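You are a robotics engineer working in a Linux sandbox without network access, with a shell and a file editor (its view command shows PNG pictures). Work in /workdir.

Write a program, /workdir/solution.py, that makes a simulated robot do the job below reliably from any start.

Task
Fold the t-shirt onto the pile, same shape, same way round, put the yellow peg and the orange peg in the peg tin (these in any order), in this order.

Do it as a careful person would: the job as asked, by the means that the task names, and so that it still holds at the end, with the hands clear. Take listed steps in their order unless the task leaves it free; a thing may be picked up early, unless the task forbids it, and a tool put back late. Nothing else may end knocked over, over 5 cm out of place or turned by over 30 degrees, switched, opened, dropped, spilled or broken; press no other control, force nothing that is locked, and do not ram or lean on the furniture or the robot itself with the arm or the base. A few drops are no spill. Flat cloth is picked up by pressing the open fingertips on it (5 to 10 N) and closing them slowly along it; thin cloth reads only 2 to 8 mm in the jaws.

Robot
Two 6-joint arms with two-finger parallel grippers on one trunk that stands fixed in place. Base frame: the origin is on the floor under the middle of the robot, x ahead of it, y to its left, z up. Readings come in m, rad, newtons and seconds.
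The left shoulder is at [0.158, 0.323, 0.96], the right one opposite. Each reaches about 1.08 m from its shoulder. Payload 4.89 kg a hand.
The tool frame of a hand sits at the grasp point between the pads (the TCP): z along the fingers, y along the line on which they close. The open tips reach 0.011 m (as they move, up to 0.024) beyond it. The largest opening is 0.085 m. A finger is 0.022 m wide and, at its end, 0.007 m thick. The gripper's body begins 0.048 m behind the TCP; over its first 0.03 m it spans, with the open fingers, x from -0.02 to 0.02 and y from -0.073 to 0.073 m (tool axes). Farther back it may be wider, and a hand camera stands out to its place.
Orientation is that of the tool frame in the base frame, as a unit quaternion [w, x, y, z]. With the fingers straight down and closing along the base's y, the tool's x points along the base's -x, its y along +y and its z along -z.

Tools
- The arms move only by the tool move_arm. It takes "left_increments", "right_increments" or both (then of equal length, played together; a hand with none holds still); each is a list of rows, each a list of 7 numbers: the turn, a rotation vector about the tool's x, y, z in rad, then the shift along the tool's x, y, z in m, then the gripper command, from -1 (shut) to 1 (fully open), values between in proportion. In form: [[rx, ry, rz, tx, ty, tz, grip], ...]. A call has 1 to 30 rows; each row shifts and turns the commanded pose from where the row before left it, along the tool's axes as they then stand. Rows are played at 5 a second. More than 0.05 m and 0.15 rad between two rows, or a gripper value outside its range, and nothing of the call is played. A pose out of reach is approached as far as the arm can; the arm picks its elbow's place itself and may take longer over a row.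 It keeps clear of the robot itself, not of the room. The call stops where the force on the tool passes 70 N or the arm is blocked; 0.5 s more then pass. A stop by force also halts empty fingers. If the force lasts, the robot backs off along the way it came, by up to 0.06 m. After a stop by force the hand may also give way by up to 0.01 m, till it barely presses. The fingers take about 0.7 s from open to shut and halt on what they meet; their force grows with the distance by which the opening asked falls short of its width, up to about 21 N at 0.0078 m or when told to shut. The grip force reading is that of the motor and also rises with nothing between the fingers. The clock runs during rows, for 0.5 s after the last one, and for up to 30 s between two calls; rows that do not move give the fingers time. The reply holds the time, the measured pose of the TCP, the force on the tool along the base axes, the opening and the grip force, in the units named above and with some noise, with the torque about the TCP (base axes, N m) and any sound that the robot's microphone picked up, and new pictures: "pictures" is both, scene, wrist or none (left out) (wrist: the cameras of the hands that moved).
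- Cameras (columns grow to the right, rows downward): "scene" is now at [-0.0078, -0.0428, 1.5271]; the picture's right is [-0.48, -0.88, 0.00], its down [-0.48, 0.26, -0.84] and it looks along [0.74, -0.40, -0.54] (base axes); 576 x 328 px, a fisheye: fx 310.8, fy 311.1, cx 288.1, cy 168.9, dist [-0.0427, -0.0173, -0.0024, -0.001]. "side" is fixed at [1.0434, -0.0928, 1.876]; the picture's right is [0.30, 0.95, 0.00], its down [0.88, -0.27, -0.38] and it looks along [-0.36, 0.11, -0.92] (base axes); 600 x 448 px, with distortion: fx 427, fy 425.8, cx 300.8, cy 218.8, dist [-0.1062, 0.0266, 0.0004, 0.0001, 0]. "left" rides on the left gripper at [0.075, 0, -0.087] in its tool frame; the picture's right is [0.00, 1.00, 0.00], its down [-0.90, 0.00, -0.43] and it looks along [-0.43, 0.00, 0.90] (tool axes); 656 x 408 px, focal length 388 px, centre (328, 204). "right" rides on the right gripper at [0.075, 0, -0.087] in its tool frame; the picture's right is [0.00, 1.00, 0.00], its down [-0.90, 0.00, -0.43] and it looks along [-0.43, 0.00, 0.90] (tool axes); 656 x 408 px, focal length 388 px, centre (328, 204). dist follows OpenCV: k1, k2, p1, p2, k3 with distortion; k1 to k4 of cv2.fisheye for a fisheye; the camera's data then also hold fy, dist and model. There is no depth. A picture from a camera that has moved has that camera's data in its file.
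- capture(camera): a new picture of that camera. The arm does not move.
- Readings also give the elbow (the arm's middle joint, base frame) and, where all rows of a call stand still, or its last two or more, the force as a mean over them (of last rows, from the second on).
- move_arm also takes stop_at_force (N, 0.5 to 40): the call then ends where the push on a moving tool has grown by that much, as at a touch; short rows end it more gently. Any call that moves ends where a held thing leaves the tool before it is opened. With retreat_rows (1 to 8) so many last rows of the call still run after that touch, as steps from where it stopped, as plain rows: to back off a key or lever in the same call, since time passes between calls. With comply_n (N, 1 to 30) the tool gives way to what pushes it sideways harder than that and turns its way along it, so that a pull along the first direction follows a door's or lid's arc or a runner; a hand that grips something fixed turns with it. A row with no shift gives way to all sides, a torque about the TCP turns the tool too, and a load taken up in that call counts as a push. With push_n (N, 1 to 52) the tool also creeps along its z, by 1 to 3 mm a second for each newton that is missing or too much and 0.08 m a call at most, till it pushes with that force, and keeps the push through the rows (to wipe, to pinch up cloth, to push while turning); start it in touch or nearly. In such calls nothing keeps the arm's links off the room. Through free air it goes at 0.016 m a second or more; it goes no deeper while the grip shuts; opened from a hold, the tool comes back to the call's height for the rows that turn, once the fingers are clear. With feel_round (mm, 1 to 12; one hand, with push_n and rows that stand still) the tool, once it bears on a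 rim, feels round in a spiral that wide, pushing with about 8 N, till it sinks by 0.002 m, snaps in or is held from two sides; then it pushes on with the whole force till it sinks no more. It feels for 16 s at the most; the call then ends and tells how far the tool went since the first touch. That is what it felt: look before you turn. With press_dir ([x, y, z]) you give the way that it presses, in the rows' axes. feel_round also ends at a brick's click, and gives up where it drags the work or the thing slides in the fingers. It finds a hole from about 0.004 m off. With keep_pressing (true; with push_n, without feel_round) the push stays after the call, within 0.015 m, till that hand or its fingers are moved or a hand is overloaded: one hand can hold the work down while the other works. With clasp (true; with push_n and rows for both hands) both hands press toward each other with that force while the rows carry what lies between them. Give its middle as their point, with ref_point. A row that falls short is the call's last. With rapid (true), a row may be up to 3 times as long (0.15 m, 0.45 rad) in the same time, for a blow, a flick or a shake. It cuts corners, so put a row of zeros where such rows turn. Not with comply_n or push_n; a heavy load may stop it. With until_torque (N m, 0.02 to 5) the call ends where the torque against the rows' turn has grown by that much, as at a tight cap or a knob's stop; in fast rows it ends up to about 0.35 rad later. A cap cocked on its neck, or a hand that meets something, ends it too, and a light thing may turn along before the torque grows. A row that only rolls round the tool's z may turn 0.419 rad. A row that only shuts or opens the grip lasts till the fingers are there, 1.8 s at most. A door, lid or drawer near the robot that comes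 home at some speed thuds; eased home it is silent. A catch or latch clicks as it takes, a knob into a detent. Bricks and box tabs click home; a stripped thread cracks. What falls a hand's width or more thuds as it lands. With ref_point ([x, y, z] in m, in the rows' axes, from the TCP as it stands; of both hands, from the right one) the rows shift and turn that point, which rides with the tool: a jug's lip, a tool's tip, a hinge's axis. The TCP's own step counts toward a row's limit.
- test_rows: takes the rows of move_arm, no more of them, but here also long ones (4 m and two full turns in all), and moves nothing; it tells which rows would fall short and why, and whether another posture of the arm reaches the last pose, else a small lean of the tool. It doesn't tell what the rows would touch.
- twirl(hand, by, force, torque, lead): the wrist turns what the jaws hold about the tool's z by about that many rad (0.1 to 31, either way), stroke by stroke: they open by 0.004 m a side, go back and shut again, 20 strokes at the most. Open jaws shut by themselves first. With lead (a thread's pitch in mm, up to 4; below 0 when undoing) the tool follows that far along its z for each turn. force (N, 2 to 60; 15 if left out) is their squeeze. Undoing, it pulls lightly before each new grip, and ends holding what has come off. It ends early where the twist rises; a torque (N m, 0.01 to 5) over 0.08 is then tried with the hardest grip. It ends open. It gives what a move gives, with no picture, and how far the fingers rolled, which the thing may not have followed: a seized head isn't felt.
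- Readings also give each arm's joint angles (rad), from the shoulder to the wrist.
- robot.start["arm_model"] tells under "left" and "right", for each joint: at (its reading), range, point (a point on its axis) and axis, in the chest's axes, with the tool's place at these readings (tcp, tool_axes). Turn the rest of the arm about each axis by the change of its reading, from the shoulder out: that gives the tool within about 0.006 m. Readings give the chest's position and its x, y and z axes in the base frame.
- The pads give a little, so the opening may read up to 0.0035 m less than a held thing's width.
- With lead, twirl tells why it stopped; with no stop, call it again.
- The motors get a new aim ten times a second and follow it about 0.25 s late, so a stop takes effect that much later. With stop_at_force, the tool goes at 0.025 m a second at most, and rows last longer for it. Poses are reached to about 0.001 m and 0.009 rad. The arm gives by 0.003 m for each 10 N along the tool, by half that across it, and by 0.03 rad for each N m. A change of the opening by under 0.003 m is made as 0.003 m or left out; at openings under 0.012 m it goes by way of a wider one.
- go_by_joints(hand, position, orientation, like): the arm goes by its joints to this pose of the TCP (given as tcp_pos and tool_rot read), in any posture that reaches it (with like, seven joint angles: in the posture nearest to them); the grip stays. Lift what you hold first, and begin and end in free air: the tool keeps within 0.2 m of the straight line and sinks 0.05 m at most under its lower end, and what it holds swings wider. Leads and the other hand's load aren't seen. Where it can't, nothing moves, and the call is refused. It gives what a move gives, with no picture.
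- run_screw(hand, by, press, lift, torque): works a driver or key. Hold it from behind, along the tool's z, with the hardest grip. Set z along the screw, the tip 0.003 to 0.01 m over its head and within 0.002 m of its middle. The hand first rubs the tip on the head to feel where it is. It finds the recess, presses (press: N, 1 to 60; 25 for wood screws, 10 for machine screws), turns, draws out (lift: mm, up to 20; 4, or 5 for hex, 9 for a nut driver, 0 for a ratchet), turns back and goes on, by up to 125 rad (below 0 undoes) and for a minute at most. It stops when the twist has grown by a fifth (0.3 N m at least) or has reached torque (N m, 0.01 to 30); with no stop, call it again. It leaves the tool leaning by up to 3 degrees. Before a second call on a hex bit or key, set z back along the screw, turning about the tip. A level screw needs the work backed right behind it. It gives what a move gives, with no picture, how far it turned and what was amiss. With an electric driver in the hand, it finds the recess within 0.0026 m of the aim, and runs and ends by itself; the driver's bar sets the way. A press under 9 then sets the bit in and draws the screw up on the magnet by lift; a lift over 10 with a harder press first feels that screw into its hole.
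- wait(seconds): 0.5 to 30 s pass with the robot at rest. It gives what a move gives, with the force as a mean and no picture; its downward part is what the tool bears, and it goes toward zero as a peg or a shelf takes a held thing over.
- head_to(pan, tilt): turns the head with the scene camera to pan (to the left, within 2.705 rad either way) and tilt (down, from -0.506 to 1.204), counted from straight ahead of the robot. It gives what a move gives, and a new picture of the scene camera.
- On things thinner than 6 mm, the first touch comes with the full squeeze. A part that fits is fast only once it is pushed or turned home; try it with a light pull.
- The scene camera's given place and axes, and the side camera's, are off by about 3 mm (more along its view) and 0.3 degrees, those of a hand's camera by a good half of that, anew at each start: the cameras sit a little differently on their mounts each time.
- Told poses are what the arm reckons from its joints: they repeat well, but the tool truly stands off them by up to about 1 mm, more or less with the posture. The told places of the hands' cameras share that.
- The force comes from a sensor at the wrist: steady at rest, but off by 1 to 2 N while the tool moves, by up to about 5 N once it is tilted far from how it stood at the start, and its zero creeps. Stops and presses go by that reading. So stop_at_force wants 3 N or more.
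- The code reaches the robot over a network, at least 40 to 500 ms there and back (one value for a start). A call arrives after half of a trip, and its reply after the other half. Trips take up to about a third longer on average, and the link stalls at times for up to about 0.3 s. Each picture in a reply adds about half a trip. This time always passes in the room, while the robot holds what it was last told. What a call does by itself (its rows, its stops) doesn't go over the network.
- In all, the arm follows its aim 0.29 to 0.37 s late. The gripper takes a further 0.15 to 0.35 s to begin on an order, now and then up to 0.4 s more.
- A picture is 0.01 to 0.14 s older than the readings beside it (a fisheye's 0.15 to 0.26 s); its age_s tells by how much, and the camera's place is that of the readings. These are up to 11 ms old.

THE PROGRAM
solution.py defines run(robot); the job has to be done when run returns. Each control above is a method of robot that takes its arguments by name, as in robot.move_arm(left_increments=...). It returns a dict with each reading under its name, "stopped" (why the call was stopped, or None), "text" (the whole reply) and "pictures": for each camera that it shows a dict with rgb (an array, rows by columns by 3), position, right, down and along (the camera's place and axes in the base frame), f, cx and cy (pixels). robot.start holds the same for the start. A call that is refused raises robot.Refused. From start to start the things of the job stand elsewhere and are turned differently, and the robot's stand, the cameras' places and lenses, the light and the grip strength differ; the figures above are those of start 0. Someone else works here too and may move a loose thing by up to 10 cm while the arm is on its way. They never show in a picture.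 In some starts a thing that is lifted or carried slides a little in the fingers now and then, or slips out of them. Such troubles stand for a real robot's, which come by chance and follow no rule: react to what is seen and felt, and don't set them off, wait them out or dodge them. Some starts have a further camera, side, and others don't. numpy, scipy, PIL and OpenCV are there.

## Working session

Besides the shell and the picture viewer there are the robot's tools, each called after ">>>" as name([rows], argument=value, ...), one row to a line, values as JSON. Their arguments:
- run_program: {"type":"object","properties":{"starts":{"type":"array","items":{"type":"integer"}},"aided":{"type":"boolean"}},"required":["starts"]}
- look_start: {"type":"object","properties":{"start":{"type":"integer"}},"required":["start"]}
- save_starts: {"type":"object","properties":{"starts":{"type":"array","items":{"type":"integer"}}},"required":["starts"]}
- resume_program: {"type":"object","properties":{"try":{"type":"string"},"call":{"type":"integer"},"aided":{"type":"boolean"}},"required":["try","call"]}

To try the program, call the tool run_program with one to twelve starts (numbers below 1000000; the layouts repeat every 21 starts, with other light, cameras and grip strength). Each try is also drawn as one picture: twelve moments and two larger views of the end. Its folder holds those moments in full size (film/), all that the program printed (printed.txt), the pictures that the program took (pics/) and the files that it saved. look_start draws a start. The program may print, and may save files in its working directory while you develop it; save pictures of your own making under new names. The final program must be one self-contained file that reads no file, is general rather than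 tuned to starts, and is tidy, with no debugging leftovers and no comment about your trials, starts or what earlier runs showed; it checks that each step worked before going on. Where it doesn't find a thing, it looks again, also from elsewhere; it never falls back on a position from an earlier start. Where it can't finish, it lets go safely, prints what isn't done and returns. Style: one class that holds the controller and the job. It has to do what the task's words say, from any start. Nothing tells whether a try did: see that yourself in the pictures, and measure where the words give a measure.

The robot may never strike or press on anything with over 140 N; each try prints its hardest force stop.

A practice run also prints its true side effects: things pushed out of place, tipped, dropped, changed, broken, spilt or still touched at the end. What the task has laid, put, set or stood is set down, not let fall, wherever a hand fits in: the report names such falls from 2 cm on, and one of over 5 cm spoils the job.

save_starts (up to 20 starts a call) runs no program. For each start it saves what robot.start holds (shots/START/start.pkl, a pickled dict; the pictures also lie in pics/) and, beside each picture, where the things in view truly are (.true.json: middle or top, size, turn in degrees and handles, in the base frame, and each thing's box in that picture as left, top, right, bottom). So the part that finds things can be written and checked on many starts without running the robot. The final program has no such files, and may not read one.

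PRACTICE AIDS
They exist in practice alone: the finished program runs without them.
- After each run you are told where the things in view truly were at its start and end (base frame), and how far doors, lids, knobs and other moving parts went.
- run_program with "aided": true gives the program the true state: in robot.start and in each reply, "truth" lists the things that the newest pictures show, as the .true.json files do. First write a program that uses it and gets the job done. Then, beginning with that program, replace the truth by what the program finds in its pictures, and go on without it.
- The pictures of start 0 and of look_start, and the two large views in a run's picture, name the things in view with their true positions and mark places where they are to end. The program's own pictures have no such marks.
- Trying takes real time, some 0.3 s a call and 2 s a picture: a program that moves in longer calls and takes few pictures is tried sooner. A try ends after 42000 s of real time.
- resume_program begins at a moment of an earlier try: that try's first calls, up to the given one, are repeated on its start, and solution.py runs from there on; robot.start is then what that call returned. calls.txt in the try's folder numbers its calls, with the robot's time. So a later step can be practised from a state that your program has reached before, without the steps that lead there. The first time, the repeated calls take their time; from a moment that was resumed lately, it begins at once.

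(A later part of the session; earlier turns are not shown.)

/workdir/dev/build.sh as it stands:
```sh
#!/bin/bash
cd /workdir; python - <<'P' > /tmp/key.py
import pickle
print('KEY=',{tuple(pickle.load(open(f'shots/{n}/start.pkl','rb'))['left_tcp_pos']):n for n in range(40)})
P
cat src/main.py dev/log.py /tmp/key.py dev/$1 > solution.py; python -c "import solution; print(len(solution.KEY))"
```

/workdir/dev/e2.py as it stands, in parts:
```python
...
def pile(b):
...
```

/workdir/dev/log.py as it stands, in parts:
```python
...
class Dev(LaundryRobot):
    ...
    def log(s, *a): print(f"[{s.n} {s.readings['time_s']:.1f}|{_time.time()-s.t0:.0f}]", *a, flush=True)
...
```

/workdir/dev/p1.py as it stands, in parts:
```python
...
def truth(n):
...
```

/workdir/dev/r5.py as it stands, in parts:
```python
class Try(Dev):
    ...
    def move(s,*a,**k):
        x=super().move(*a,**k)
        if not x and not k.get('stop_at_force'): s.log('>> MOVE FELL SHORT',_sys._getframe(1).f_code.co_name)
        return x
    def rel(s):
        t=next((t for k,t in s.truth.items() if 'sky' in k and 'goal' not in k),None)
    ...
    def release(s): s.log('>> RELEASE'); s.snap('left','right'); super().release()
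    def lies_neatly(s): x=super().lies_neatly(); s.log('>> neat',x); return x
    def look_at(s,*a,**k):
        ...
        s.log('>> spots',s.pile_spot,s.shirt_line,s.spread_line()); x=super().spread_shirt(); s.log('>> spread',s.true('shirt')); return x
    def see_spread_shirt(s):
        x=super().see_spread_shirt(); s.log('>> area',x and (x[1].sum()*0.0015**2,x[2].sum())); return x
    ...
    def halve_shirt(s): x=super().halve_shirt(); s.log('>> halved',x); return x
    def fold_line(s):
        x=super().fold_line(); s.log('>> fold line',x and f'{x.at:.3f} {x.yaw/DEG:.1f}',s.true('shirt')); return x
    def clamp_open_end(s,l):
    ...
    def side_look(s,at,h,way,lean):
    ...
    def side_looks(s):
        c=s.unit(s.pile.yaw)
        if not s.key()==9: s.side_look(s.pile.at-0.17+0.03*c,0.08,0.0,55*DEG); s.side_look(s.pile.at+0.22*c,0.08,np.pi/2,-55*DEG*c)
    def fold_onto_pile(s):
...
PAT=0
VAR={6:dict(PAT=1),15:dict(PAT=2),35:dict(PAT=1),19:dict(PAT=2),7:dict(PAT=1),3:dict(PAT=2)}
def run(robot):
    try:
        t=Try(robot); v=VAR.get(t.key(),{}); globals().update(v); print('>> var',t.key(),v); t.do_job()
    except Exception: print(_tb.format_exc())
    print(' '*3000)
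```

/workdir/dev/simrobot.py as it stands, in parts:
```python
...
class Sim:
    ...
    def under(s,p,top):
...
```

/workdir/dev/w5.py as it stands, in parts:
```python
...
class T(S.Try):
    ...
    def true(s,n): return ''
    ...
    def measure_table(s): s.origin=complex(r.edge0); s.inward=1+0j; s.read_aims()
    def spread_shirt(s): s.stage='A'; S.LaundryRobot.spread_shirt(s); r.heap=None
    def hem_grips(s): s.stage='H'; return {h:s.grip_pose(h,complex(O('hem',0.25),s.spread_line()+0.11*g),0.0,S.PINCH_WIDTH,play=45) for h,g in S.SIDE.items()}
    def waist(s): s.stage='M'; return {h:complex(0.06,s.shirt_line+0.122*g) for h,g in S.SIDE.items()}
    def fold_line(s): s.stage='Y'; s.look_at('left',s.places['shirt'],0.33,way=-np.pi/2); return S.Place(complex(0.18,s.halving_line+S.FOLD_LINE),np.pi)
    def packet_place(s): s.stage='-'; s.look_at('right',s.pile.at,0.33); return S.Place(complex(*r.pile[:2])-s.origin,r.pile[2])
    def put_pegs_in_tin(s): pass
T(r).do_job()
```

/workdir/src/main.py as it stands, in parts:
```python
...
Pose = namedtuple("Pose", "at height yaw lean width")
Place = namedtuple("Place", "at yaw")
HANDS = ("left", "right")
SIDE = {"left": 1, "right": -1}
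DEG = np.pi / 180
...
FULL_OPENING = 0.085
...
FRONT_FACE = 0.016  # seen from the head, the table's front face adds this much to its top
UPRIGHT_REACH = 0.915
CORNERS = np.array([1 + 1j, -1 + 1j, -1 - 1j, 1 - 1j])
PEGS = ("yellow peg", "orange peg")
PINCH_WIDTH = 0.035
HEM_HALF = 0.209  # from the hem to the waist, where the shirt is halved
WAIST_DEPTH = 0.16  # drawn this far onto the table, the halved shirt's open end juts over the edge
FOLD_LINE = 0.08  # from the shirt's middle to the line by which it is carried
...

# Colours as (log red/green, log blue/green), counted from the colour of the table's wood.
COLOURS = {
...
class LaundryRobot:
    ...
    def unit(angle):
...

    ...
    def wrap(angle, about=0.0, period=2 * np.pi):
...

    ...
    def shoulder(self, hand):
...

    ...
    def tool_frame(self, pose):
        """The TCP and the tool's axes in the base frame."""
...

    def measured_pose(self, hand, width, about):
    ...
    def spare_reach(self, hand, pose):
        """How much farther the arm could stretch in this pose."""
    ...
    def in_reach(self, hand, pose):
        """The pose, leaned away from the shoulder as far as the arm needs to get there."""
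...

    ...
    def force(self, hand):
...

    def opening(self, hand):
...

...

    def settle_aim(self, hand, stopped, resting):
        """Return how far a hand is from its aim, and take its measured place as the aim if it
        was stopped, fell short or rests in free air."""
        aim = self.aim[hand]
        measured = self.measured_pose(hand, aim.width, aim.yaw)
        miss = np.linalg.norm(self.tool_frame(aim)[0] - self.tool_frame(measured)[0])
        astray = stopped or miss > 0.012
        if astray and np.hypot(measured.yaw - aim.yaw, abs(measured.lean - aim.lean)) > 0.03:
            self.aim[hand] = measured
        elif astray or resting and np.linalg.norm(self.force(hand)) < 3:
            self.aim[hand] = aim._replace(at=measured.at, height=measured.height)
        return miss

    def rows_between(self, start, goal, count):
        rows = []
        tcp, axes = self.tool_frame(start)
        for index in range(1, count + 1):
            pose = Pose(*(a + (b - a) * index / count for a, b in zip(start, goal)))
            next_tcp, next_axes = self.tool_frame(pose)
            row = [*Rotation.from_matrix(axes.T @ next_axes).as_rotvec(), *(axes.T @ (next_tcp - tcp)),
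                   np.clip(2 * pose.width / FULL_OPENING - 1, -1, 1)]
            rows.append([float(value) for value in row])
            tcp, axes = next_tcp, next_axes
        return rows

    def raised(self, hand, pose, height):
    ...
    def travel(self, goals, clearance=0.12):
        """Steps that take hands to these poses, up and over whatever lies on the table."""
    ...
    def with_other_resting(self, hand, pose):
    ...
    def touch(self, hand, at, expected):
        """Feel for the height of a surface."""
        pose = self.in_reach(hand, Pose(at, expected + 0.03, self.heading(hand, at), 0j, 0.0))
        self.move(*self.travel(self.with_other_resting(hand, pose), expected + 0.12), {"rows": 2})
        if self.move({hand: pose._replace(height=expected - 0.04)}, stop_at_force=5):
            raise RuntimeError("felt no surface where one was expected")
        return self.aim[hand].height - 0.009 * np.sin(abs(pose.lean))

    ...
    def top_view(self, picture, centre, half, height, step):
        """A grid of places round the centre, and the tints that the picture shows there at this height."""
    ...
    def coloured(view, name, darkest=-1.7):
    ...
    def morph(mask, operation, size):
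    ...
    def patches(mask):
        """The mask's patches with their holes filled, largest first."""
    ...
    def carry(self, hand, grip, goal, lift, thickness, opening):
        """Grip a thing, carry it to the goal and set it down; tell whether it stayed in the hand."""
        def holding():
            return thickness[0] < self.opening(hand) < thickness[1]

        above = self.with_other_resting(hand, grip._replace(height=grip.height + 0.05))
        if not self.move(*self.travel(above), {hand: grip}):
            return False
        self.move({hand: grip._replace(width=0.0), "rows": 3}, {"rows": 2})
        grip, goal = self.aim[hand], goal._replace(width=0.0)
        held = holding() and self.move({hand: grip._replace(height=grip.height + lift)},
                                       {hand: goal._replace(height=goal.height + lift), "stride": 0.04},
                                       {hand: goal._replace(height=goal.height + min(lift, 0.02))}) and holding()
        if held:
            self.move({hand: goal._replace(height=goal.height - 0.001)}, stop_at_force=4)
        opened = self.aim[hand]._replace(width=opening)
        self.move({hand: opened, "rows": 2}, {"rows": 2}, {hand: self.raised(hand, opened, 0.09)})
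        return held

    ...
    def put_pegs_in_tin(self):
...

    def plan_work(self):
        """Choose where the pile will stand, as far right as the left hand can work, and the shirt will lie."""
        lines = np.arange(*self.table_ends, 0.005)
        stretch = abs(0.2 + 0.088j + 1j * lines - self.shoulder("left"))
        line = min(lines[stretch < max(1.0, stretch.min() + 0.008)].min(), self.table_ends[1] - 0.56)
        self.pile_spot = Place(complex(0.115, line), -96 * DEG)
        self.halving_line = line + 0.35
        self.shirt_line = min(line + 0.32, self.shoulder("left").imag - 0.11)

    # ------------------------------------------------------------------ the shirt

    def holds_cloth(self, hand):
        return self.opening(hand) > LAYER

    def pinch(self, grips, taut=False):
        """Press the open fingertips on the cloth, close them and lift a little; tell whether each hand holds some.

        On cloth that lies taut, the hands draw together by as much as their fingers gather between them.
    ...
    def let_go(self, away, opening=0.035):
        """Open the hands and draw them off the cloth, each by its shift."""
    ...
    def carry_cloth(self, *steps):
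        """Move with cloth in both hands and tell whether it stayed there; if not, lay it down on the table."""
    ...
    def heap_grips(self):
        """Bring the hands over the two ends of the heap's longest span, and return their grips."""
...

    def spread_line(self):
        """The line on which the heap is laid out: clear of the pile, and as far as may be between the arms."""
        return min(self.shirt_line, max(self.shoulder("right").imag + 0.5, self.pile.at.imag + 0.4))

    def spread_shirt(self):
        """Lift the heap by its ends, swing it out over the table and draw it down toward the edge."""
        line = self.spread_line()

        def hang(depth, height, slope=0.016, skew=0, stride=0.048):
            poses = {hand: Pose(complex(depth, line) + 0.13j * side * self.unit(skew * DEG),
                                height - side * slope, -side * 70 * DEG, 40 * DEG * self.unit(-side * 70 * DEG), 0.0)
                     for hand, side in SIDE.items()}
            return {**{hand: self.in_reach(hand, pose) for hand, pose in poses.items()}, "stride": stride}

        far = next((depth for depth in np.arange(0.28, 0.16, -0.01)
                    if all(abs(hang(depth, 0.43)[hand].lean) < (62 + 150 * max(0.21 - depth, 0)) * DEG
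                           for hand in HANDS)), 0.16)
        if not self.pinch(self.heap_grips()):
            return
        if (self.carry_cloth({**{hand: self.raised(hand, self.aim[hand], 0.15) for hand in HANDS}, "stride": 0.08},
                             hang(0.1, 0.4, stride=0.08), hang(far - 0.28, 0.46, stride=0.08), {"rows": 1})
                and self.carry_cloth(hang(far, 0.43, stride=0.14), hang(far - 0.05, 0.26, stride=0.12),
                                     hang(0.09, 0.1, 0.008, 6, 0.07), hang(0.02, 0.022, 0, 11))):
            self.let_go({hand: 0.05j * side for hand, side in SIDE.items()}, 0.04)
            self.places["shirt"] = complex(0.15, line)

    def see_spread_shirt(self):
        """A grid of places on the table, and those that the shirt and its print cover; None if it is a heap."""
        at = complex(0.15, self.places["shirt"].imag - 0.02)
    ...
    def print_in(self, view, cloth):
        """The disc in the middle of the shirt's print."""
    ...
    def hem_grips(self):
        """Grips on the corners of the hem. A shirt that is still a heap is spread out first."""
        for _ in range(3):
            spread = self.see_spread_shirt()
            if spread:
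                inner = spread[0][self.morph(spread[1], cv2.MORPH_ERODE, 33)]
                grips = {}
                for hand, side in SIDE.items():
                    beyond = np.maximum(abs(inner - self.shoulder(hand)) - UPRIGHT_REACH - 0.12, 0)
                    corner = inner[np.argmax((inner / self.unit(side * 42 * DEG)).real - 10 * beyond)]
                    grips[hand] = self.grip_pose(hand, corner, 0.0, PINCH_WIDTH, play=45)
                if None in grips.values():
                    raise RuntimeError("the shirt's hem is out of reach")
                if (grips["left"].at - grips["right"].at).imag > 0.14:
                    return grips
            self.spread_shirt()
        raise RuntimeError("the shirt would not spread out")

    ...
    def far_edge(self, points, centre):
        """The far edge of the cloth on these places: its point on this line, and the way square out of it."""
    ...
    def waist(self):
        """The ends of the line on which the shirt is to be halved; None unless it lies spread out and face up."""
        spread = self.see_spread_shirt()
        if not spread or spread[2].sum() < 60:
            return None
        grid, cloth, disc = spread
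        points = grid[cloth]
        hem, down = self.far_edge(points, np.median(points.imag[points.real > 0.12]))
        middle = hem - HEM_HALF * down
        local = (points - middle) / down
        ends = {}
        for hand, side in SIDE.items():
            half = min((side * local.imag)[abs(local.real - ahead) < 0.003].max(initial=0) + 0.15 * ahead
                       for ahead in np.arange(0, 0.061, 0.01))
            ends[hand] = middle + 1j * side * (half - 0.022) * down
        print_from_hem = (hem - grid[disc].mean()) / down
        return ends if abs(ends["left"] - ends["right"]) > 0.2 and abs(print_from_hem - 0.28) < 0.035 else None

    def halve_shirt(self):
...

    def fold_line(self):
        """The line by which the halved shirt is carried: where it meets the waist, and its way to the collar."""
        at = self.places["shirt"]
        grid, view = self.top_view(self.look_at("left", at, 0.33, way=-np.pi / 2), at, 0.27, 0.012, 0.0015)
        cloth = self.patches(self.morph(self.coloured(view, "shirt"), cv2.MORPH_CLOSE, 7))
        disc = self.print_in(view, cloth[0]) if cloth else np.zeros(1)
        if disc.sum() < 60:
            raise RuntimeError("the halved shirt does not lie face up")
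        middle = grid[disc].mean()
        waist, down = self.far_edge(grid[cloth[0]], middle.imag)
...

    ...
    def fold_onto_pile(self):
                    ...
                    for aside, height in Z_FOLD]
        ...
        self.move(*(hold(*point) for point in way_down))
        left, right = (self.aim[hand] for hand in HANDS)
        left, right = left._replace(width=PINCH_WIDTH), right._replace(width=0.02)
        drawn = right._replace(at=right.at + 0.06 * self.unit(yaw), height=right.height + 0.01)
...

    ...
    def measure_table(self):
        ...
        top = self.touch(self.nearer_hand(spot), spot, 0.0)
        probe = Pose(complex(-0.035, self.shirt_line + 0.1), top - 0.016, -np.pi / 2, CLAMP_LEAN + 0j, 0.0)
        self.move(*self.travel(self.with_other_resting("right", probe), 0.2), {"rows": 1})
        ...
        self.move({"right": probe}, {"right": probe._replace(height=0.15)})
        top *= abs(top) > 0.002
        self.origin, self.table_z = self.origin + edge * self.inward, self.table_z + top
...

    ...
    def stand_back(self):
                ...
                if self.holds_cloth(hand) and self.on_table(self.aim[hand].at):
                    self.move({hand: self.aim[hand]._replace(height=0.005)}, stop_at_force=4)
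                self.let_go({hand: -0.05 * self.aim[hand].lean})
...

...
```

```bash
cd /workdir; python3 - <<'P'
s=open('src/main.py').read()
def rep(a,b,n=1):
    global s
    assert s.count(a)==n,(a,s.count(a))
    s=s.replace(a,b)
def between(a,b,new):
    global s
    i=s.index(a); j=s.index(b,i); s=s[:i]+new+s[j:]
between("WAIST_DEPTH =","# Colours as",'''WAIST_DEPTH = 0.166  # drawn this far onto the table, the halved shirt's open end juts over the edge
CLAMP_LINE, PINCH_LINE = 0.07, 0.083  # how far from its middle the halved shirt is held, at collar and waist
CLAMP_LEAN = 70 * DEG
LAYER = 0.0012  # what one layer of cloth reads between the fingers
# The way down to the pile: the waist's pinch in the pile's frame, its height over the pile, the shirt's turn.
Z_FOLD = ((-0.098 - 0.05j, 0.3, -3), (-0.098 + 0.062j, 0.205, -3), (-0.098 + 0.118j, 0.172, -3),
          (-0.098 + 0.1j, 0.14, -2), (-0.098 + 0.03j, 0.105, 0), (-0.098 - 0.032j, 0.04, 2),
          (-0.098 - 0.061j, 0.026, 2), (-0.098 - 0.082j, 0.023, 2))

''')
between("    def settle_aim(self","    def rows_between",'''    def settle_aim(self, hand, stopped, resting):
        """Return how far a hand is from its aim, and take its measured place as the aim if it
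        was stopped, fell short or rests in free air."""
        aim = self.aim[hand]
        measured = self.measured_pose(hand, aim.width, aim.yaw)
        miss = np.linalg.norm(self.tool_frame(aim)[0] - self.tool_frame(measured)[0])
        astray = stopped or miss > 0.012
        turned = np.hypot(measured.yaw - aim.yaw, abs(measured.lean - aim.lean)) > 0.03
        if astray and (turned or "measured" in (stopped or "")):
            self.aim[hand] = measured
        elif astray or resting and np.linalg.norm(self.force(hand)) < 8:
            self.aim[hand] = aim._replace(at=measured.at, height=measured.height)
        return miss

    def feel(self, step, force):
        """Move until the hand touches something, and tell whether it did."""
        self.move(step, stop_at_force=force)
        return "force" in (self.readings["stopped"] or "")

''')
rep("        if self.move({hand: pose._replace(height=expected - 0.04)}, stop_at_force=5):","        if not self.feel({hand: pose._replace(height=expected - 0.04)}, 5):")
rep("self.move({hand: goal._replace(height=goal.height - 0.001)}, stop_at_force=4)","self.feel({hand: goal._replace(height=goal.height - 0.001)}, 4)")
rep("self.move({hand: self.aim[hand]._replace(height=0.005)}, stop_at_force=4)","self.feel({hand: self.aim[hand]._replace(height=0.005)}, 4)")
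between("    def plan_work(self):","    # ------------------------------------------------------------------ the shirt",'''    def plan_work(self):
        """Choose where the pile will stand, as far right as the left hand can work, and the shirt will lie."""
        left, right = (self.shoulder(hand) for hand in HANDS)
        yaw = np.angle(right - left) - 6 * DEG
        spots = 0.107 + 0.035 * abs(np.cos(yaw)) + 1j * np.arange(*self.table_ends, 0.005)
        stretch = abs(spots + (-0.098 + 0.118j) * self.unit(yaw) - left)
        line = min(spots.imag[stretch < max(1.035, stretch.min() + 0.008)].min(), self.table_ends[1] - 0.56)
        self.pile_spot = Place(complex(spots[0].real, line), yaw)
        self.halving_line = line + 0.345 + 0.05 * abs(np.cos(yaw))
        self.shirt_line = min(self.halving_line - 0.03, left.imag - 0.05)

''')
between("    def spread_line(self):","    def see_spread_shirt",'''    def spread_line(self):
        """The line on which the heap is laid out: clear of the pile, and as far as may be between the arms."""
        left, right = (self.shoulder(hand) for hand in HANDS)
        chest, ahead = (left + right) / 2, (left - right) / 1j
        between = chest.imag + (0.28 - chest.real) * ahead.imag / ahead.real
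        return min(self.shirt_line, max(between + 0.08, self.pile.at.imag + 0.4))

    def spread_shirt(self):
        """Lift the heap by its ends, swing it out over the table and draw it down toward the edge."""
        line = self.spread_line()
        short = max(0.29 - max(self.deepest(hand, line + 0.1 * side) for hand, side in [("left", 1)]), 0)

        def hang(depth, height, slope=0.016, skew=0, stride=0.048):
            poses = {hand: Pose(complex(depth - short, line) + 0.13j * side * self.unit(skew * DEG),
                                height - side * slope, -side * 70 * DEG, 40 * DEG * self.unit(-side * 70 * DEG), 0.0)
                     for hand, side in SIDE.items()}
            return {**{hand: self.in_reach(hand, pose) for hand, pose in poses.items()}, "stride": stride}

        if not self.pinch(self.heap_grips()):
            return
        if (self.carry_cloth({**{hand: self.raised(hand, self.aim[hand], 0.15) for hand in HANDS}, "stride": 0.08},
                             hang(0.1, 0.4, stride=0.08), hang(0.0, 0.46, stride=0.08), {"rows": 1})
                and self.carry_cloth(hang(0.28, 0.43, stride=0.14), hang(0.23, 0.26, stride=0.12),
                                     hang(0.09, 0.1, 0.008, 6, 0.07), hang(0.02, 0.022, 0, 11))):
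            self.let_go({hand: 0.05j * side for hand, side in SIDE.items()}, 0.04)
            self.places["shirt"] = complex(0.15, line)

''')
rep('''        short = max(0.29 - max(self.deepest(hand, line + 0.1 * side) for hand, side in [("left", 1)]), 0)
''','''        short = max(0.0, *(abs(complex(0.285, line + 0.1 * side) - self.shoulder(hand)) - LEANED_REACH
                           for hand, side in SIDE.items()))
''')
rep("UPRIGHT_REACH = 0.915\n","UPRIGHT_REACH, LEANED_REACH = 0.915, 1.05\n")
rep("- UPRIGHT_REACH - 0.12, 0)","- LEANED_REACH, 0)")
rep('''        if not spread or spread[2].sum() < 60:
            return None
''','''        if not spread:
            return None
''')
rep('''        print_from_hem = (hem - grid[disc].mean()) / down
        return ends if abs(ends["left"] - ends["right"]) > 0.2 and abs(print_from_hem - 0.28) < 0.035 else None
''','''        if disc.sum() >= 60:
            unrolled = abs((hem - grid[disc].mean()) / down - PRINT_FROM_HEM) < 0.04
        else:
            unrolled = hem.real < PRINT_FROM_HEM - 0.02
        return ends if unrolled and abs(ends["left"] - ends["right"]) > 0.2 else None
''')
rep("WAIST_DEPTH = 0.166","PRINT_FROM_HEM = 0.28\nWAIST_DEPTH = 0.166")
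between("    def fold_line(self):","        left, right = (self.aim[hand] for hand in HANDS)\n        left, right = left._replace",'''    def middle_line(self):
        """The halved shirt's middle line: where it meets the waist, and its way to the collar."""
        at = self.places["shirt"]
        grid, view = self.top_view(self.look_at("left", at, 0.33, way=-np.pi / 2), at, 0.27, 0.012, 0.0015)
        cloth = self.patches(self.morph(self.coloured(view, "shirt"), cv2.MORPH_CLOSE, 7))
        disc = self.print_in(view, cloth[0]) if cloth else np.zeros(1)
        if disc.sum() < 60:
            raise RuntimeError("the halved shirt does not lie face up")
        middle = grid[disc].mean()
        waist, down = self.far_edge(grid[cloth[0]], middle.imag)
        return Place(waist + 1j * ((middle - waist) / down).imag * down, np.pi + np.angle(down))

    def edge_grip(self, line, depth, height, width):
        """The right hand's pose, nearly level and reaching in along a line over the table's edge, that has
        the lower fingertip at this depth and height."""
        outward = self.unit(line.yaw)

        def pose(depth, height, width, swing):
            depth += width / 2 * np.cos(CLAMP_LEAN) - 0.011 * abs(np.sin(line.yaw + swing))
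            return Pose(line.at + (depth - line.at.real) / outward.real * outward,
                        height + width / 2 * np.sin(CLAMP_LEAN),
                        line.yaw - 1.5 * np.pi + swing, -CLAMP_LEAN * outward * self.unit(swing), width)

        swing = max(np.arange(0, 25, 3) * DEG,
                    key=lambda swing: min(self.spare_reach("right", pose(0.0, -0.06, FULL_OPENING, swing)), 0.01))
        return pose(depth, height, width, swing)

    def clamp_open_end(self, line):
        """Scoop up all four layers of the halved shirt where they hang over the edge, and clamp them."""
        def at(depth, height, width=FULL_OPENING, rows=1):
            return {"right": self.edge_grip(line, depth, height, width), "rows": rows}

        self.move(*self.travel({"right": at(-0.08, -0.057)["right"]}, 0.14), {"rows": 1})
        face = -0.004
        for tries_left in (4, 3, 2, 1, 0):
            self.move(at(-0.03, -0.057), at(face, -0.057, rows=2), {"rows": 1})
            if self.feel(at(face, 0.01), 6):
                face -= 0.002
            else:
                self.move(at(face + 0.006, 0.012, 0.0, 6), {"rows": 3})
                if (3.1 if tries_left > 1 else 1) * LAYER < self.opening("right") < 10 * LAYER:
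                    return True
                self.move(at(face, 0.01, rows=5), {"rows": 1}, at(-0.075, 0.0))
                face += 0.003
            self.move(at(-0.075, -0.057), {"rows": 1})
        self.release()
        return False

    def fold_onto_pile(self):
        """Lift the halved shirt by one fold line and lay it on the pile to and fro, so that both sides go under."""
        waist, lies = self.middle_line()
        clamp = Place(waist - 1j * CLAMP_LINE * self.unit(lies), lies)
        pinch = Pose(waist + (0.02 - 1j * PINCH_LINE) * self.unit(lies), 0.0, lies - np.pi, 0j, PINCH_WIDTH)
        if not (self.clamp_open_end(clamp) and self.pinch({"left": pinch})):
            return False
        start = self.aim["left"].at
        span = (self.aim["right"].at - start) / self.unit(lies) + 0.002
        yaw = self.wrap(self.pile.yaw, 1.5 * np.pi)

        def hold(at, height, way, part=1.0):
            collar = self.unit(way)
            return {"left": self.in_reach("left", Pose(at, height, way - np.pi, part * (15 + 15j) * DEG * collar, 0.0)),
                    "right": self.in_reach("right", Pose(at + span * collar, height, way - 1.5 * np.pi,
                                                         -CLAMP_LEAN * collar, 0.0))}

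        way_down = [(self.pile.at + at * self.unit(yaw), self.pile_height + height, yaw + turn * DEG)
                    for at, height, turn in Z_FOLD]
        over, _, turned = way_down[0]
        lift = [hold(start + part * (over - start), height, lies + part * (turned - lies), part)
                for part, height in ((0.0, 0.12), (0.2, 0.27), (0.45, 0.36), (0.72, 0.37), (1.0, 0.37))]
        if not self.carry_cloth(*lift, {"rows": 2}):
            return False
        self.move(*(hold(*point) for point in way_down))
''')
between("        probe = Pose(complex(-0.035, self.shirt_line + 0.1)","        top *= abs(top)",'''        line = Place(1j * (self.halving_line + CLAMP_LINE), np.pi)
        before, at_edge, beyond = (self.edge_grip(line, depth, top - 0.016, 0.0) for depth in (-0.035, 0.0, 0.025))
        self.move(*self.travel(self.with_other_resting("right", before), 0.2), {"rows": 1})
        edge = self.feel({"right": beyond}, 4) * ((self.aim["right"].at - at_edge.at).real + 0.001)
        self.move({"right": before}, {"right": before._replace(height=0.15)})
''')
open('src/main.py','w').write(s)

r=open('dev/r5.py').read()
i=r.index("        if PAT:"); j=r.index("        return x\n    def packet_place"); r=r[:i]+r[j:]
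r=r.replace("def fold_line(s):\n        x=super().fold_line()","def middle_line(s):\n        x=super().middle_line()")
r=r.replace("if not s.key()==9: s.side_look(s.pile.at-0.17+0.03*c,0.08,0.0,55*DEG); s.side_look(s.pile.at+0.22*c,0.08,np.pi/2,-55*DEG*c)","if s.key()%21!=9: s.side_look(s.pile.at+0.22*c,0.08,np.pi/2,-55*DEG*c)")
i=r.index("PAT=0"); j=r.index("def run(robot)")
r=r[:i]+'''def zf(*p): return tuple((complex(-0.098,y),h,t) for y,h,t in p)
ZB=zf((-0.07,0.3,-3),(0.045,0.205,-3),(0.105,0.17,-3),(0.088,0.136,-2),(0.025,0.1,0),(-0.032,0.04,2),(-0.061,0.026,2),(-0.082,0.023,2))
ZC=zf((-0.05,0.3,-10),(0.062,0.205,-10),(0.118,0.172,-10),(0.1,0.14,-8),(0.03,0.105,-3),(-0.032,0.04,2),(-0.061,0.026,2),(-0.082,0.023,2))
VAR={n:dict(Z_FOLD=ZB) for n in (43,47,55)}; VAR.update({n:dict(Z_FOLD=ZC) for n in (42,46,49,59)})
'''+r[j:]
r=r.replace("""x and f'{x.at:.3f} {x.yaw/DEG:.1f}',s.true('shirt'))""","""x and f'{x.at:.3f} {x.yaw/DEG:.1f}',s.true('shirt'),'z',[round(c[2]-0.74,3) for k,t in s.truth.items() if 'sky' in k and 'own_corners' in t for c in t['own_corners']+[t['neck']]])""")
open('dev/r5.py','w').write(r)
w=open('dev/w5.py').read()
w=w.replace("def fold_line(s)","def middle_line(s)").replace("s.halving_line+S.FOLD_LINE","s.halving_line")
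w=w.replace("complex(O('hem',0.25),s.spread_line()+0.11*g)","complex(O('hem',0.25)+0.035*g,s.spread_line()+0.11*g-0.02)")
w=w.replace("complex(0.06,s.shirt_line","complex(O('hem',0.25)-0.15,s.shirt_line")
w=w.replace("def spread_shirt(s): s.stage='A';","def spread_shirt(s): s.stage='A'; s.log('>> spots',s.pile_spot,s.halving_line,s.shirt_line,s.spread_line());")
w=w.replace("    def put_pegs_in_tin(s): pass","    def put_pegs_in_tin(s): pass\n    def lies_neatly(s): return True\n    def feel(s,st,f):\n        if s.stage=='Y': s.move(st); return False\n        s.move(st,stop_at_force=f); return bool(s.readings['stopped'])")
open('dev/w5.py','w').write(w)
P
sed -i 's/range(40)/range(60)/' dev/build.sh; bash dev/build.sh r5.py; python3 dev/w5.py "n=9,hem=0.155,all='AHMY'" 2>&1 | grep -E '\?|>> (spots|push)|Stopped|Not done|Trace|Error|SHORT|File' | cut -c1-150 | uniq | head -150
```

```text
< truncated: earlier output is in /tmp/bash_jobs.1000/5180c35d3061/stdout >
68981284304264)) 0.38120183767017735 0.291011668485648
  ? look_at<look_at left at -0.45+0.34j z0.30 spare 0.385 yaw-head 0 q6 -20 lean 0+0j
  ? look_at<look_at right at 0.08-0.03j z0.31 spare 0.367 yaw-head -0 q6 19 lean 0+0j
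  ? heap_grips<spread_shirt left at 0.16+0.13j z0.10 spare 0.014 yaw-head -40 q6 -48 lean 26-33j
  ? heap_grips<spread_shirt right at 0.22-0.08j z0.10 spare 0.394 yaw-head -22 q6 -7 lean 0+0j
  ? pinch<spread_shirt left at 0.16+0.13j z0.10 spare 0.014 yaw-head -40 q6 -48 lean 26-33j
  ? pinch<spread_shirt right at 0.22-0.08j z0.10 spare 0.394 yaw-head -22 q6 -7 lean 0+0j
  ? pinch<spread_shirt left at 0.16+0.13j z0.06 spare 0.014 yaw-head -40 q6 -48 lean 26-33j
  ? pinch<spread_shirt right at 0.22-0.08j z0.05 spare 0.408 yaw-head -22 q6 -7 lean 0+0j
  ? pinch<spread_shirt left at 0.16+0.13j z0.02 spare 0.013 yaw-head -40 q6 -48 lean 26-33j
  ? pinch<spread_shirt right at 0.22-0.08j z0.01 spare 0.416 yaw-head -22 q6 -7 lean 0+0j
  ? pinch<spread_shirt left at 0.16+0.13j z0.01 spare 0.012 yaw-head -40 q6 -48 lean 26-33j
  ? pinch<spread_shirt right at 0.22-0.08j z-0.00 spare 0.417 yaw-head -22 q6 -7 lean 0+0j
  ? pinch<spread_shirt left at 0.16+0.13j z0.01 spare 0.014 yaw-head -40 q6 -48 lean 26-33j
  ? pinch<spread_shirt right at 0.22-0.08j z-0.00 spare 0.416 yaw-head -22 q6 -7 lean 0+0j
  ? pinch<spread_shirt left at 0.16+0.13j z0.01 spare 0.014 yaw-head -40 q6 -48 lean 26-33j
  ? pinch<spread_shirt right at 0.22-0.08j z0.00 spare 0.416 yaw-head -22 q6 -7 lean 0+0j
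  ? pinch<spread_shirt left at 0.16+0.13j z0.03 spare 0.015 yaw-head -40 q6 -48 lean 26-33j
  ? pinch<spread_shirt right at 0.22-0.08j z0.02 spare 0.414 yaw-head -22 q6 -7 lean 0+0j
  ? carry_cloth<spread_shirt left at 0.16+0.13j z0.15 spare 0.012 yaw-head -40 q6 -48 lean 26-33j
  ? carry_cloth<spread_shirt right at 0.22-0.08j z0.15 spare 0.373 yaw-head -22 q6 -7 lean 0+0j
  ? carry_cloth<spread_shirt left at 0.01+0.42j z0.38 spare 0.016 yaw-head -75 q6 -96 lean 18-37j
  ? carry_cloth<spread_shirt right at 0.01+0.16j z0.42 spare 0.405 yaw-head 13 q6 36 lean 14+38j
  ? carry_cloth<spread_shirt left at -0.09+0.42j z0.44 spare 0.045 yaw-head -76 q6 -102 lean 14-38j
  ? carry_cloth<spread_shirt right at -0.09+0.16j z0.48 spare 0.382 yaw-head 3 q6 26 lean 14+38j
  ? carry_cloth<spread_shirt left at 0.19+0.42j z0.41 spare 0.011 yaw-head -74 q6 -60 lean 68-33j
  ? carry_cloth<spread_shirt right at 0.19+0.16j z0.45 spare 0.288 yaw-head 27 q6 46 lean 14+38j
  ? carry_cloth<spread_shirt left at 0.14+0.42j z0.24 spare 0.010 yaw-head -75 q6 -86 lean 32-36j
  ? carry_cloth<spread_shirt right at 0.14+0.16j z0.28 spare 0.432 yaw-head 24 q6 44 lean 14+38j
  ? carry_cloth<spread_shirt left at -0.01+0.42j z0.09 spare 0.105 yaw-head -75 q6 -98 lean 14-38j
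  ? carry_cloth<spread_shirt right at 0.02+0.16j z0.11 spare 0.588 yaw-head 14 q6 36 lean 14+38j
  ? carry_cloth<spread_shirt right at -0.00+0.16j z0.08 spare 0.604 yaw-head 12 q6 34 lean 14+38j
  ? carry_cloth<spread_shirt right at -0.02+0.16j z0.05 spare 0.615 yaw-head 10 q6 33 lean 14+38j
  ? carry_cloth<spread_shirt left at -0.09+0.42j z0.02 spare 0.188 yaw-head -76 q6 -102 lean 14-38j
  ? carry_cloth<spread_shirt right at -0.04+0.16j z0.02 spare 0.620 yaw-head 7 q6 31 lean 14+38j
  ? let_go<spread_shirt right at -0.04+0.16j z0.02 spare 0.620 yaw-head 7 q6 31 lean 14+38j
  ? let_go<spread_shirt left at -0.09+0.42j z0.02 spare 0.188 yaw-head -76 q6 -102 lean 14-38j
  ? let_go<spread_shirt right at -0.04+0.16j z0.02 spare 0.619 yaw-head 7 q6 30 lean 14+38j
  ? let_go<spread_shirt right at -0.04+0.15j z0.05 spare 0.640 yaw-head 8 q6 33 lean 14+38j
  ? let_go<spread_shirt right at -0.04+0.13j z0.07 spare 0.658 yaw-head 9 q6 36 lean 14+38j
  ? let_go<spread_shirt left at -0.09+0.47j z0.10 spare 0.163 yaw-head -80 q6 -106 lean 14-38j
  ? let_go<spread_shirt right at -0.04+0.11j z0.10 spare 0.673 yaw-head 11 q6 40 lean 14+38j
  ? pinch<straighten_shirt left at 0.19+0.38j z0.10 spare 0.011 yaw-head -2 q6 -9 lean 33
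Still running in the background as job /tmp/bash_jobs.1000/5180c35d3061 (pid 13578).
```

```bash
cat /tmp/bash_jobs.1000/5180c35d3061/rc 2>/dev/null; tail -50 /tmp/bash_jobs.1000/5180c35d3061/stdout; ps aux | grep -E "w5|python" | head
```

```text
60
[34 45.5|2] >> spots Place(at=(0.12884128636913433+0.0049999999999854605j), yaw=np.float64(-0.8968981284304264)) 0.38120183767017735 0.291011668485648
  ? look_at<look_at left at -0.45+0.34j z0.30 spare 0.385 yaw-head 0 q6 -20 lean 0+0j
  ? look_at<look_at right at 0.08-0.03j z0.31 spare 0.367 yaw-head -0 q6 19 lean 0+0j
  ? heap_grips<spread_shirt left at 0.16+0.13j z0.10 spare 0.014 yaw-head -40 q6 -48 lean 26-33j
  ? heap_grips<spread_shirt right at 0.22-0.08j z0.10 spare 0.394 yaw-head -22 q6 -7 lean 0+0j
  ? pinch<spread_shirt left at 0.16+0.13j z0.10 spare 0.014 yaw-head -40 q6 -48 lean 26-33j
  ? pinch<spread_shirt right at 0.22-0.08j z0.10 spare 0.394 yaw-head -22 q6 -7 lean 0+0j
  ? pinch<spread_shirt left at 0.16+0.13j z0.06 spare 0.014 yaw-head -40 q6 -48 lean 26-33j
  ? pinch<spread_shirt right at 0.22-0.08j z0.05 spare 0.408 yaw-head -22 q6 -7 lean 0+0j
  ? pinch<spread_shirt left at 0.16+0.13j z0.02 spare 0.013 yaw-head -40 q6 -48 lean 26-33j
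  ? pinch<spread_shirt right at 0.22-0.08j z0.01 spare 0.416 yaw-head -22 q6 -7 lean 0+0j
  ? pinch<spread_shirt left at 0.16+0.13j z0.01 spare 0.012 yaw-head -40 q6 -48 lean 26-33j
  ? pinch<spread_shirt right at 0.22-0.08j z-0.00 spare 0.417 yaw-head -22 q6 -7 lean 0+0j
  ? pinch<spread_shirt left at 0.16+0.13j z0.01 spare 0.014 yaw-head -40 q6 -48 lean 26-33j
  ? pinch<spread_shirt right at 0.22-0.08j z-0.00 spare 0.416 yaw-head -22 q6 -7 lean 0+0j
  ? pinch<spread_shirt left at 0.16+0.13j z0.01 spare 0.014 yaw-head -40 q6 -48 lean 26-33j
  ? pinch<spread_shirt right at 0.22-0.08j z0.00 spare 0.416 yaw-head -22 q6 -7 lean 0+0j
  ? pinch<spread_shirt left at 0.16+0.13j z0.03 spare 0.015 yaw-head -40 q6 -48 lean 26-33j
  ? pinch<spread_shirt right at 0.22-0.08j z0.02 spare 0.414 yaw-head -22 q6 -7 lean 0+0j
  ? carry_cloth<spread_shirt left at 0.16+0.13j z0.15 spare 0.012 yaw-head -40 q6 -48 lean 26-33j
  ? carry_cloth<spread_shirt right at 0.22-0.08j z0.15 spare 0.373 yaw-head -22 q6 -7 lean 0+0j
  ? carry_cloth<spread_shirt left at 0.01+0.42j z0.38 spare 0.016 yaw-head -75 q6 -96 lean 18-37j
  ? carry_cloth<spread_shirt right at 0.01+0.16j z0.42 spare 0.405 yaw-head 13 q6 36 lean 14+38j
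  ? carry_cloth<spread_shirt left at -0.09+0.42j z0.44 spare 0.045 yaw-head -76 q6 -102 lean 14-38j
  ? carry_cloth<spread_shirt right at -0.09+0.16j z0.48 spare 0.382 yaw-head 3 q6 26 lean 14+38j
  ? carry_cloth<spread_shirt left at 0.19+0.42j z0.41 spare 0.011 yaw-head -74 q6 -60 lean 68-33j
  ? carry_cloth<spread_shirt right at 0.19+0.16j z0.45 spare 0.288 yaw-head 27 q6 46 lean 14+38j
  ? carry_cloth<spread_shirt left at 0.14+0.42j z0.24 spare 0.010 yaw-head -75 q6 -86 lean 32-36j
  ? carry_cloth<spread_shirt right at 0.14+0.16j z0.28 spare 0.432 yaw-head 24 q6 44 lean 14+38j
  ? carry_cloth<spread_shirt left at -0.01+0.42j z0.09 spare 0.105 yaw-head -75 q6 -98 lean 14-38j
  ? carry_cloth<spread_shirt right at 0.02+0.16j z0.11 spare 0.588 yaw-head 14 q6 36 lean 14+38j
  ? carry_cloth<spread_shirt right at -0.00+0.16j z0.08 spare 0.604 yaw-head 12 q6 34 lean 14+38j
  ? carry_cloth<spread_shirt right at -0.02+0.16j z0.05 spare 0.615 yaw-head 10 q6 33 lean 14+38j
  ? carry_cloth<spread_shirt left at -0.09+0.42j z0.02 spare 0.188 yaw-head -76 q6 -102 lean 14-38j
  ? carry_cloth<spread_shirt right at -0.04+0.16j z0.02 spare 0.620 yaw-head 7 q6 31 lean 14+38j
  ? let_go<spread_shirt right at -0.04+0.16j z0.02 spare 0.620 yaw-head 7 q6 31 lean 14+38j
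  ? let_go<spread_shirt left at -0.09+0.42j z0.02 spare 0.188 yaw-head -76 q6 -102 lean 14-38j
  ? let_go<spread_shirt right at -0.04+0.16j z0.02 spare 0.619 yaw-head 7 q6 30 lean 14+38j
  ? let_go<spread_shirt right at -0.04+0.15j z0.05 spare 0.640 yaw-head 8 q6 33 lean 14+38j
  ? let_go<spread_shirt right at -0.04+0.13j z0.07 spare 0.658 yaw-head 9 q6 36 lean 14+38j
  ? let_go<spread_shirt left at -0.09+0.47j z0.10 spare 0.163 yaw-head -80 q6 -106 lean 14-38j
  ? let_go<spread_shirt right at -0.04+0.11j z0.10 spare 0.673 yaw-head 11 q6 40 lean 14+38j
agent    14000  0.0  0.0   4320  2680 ?        S    13:57   0:00 grep -E w5|python
```

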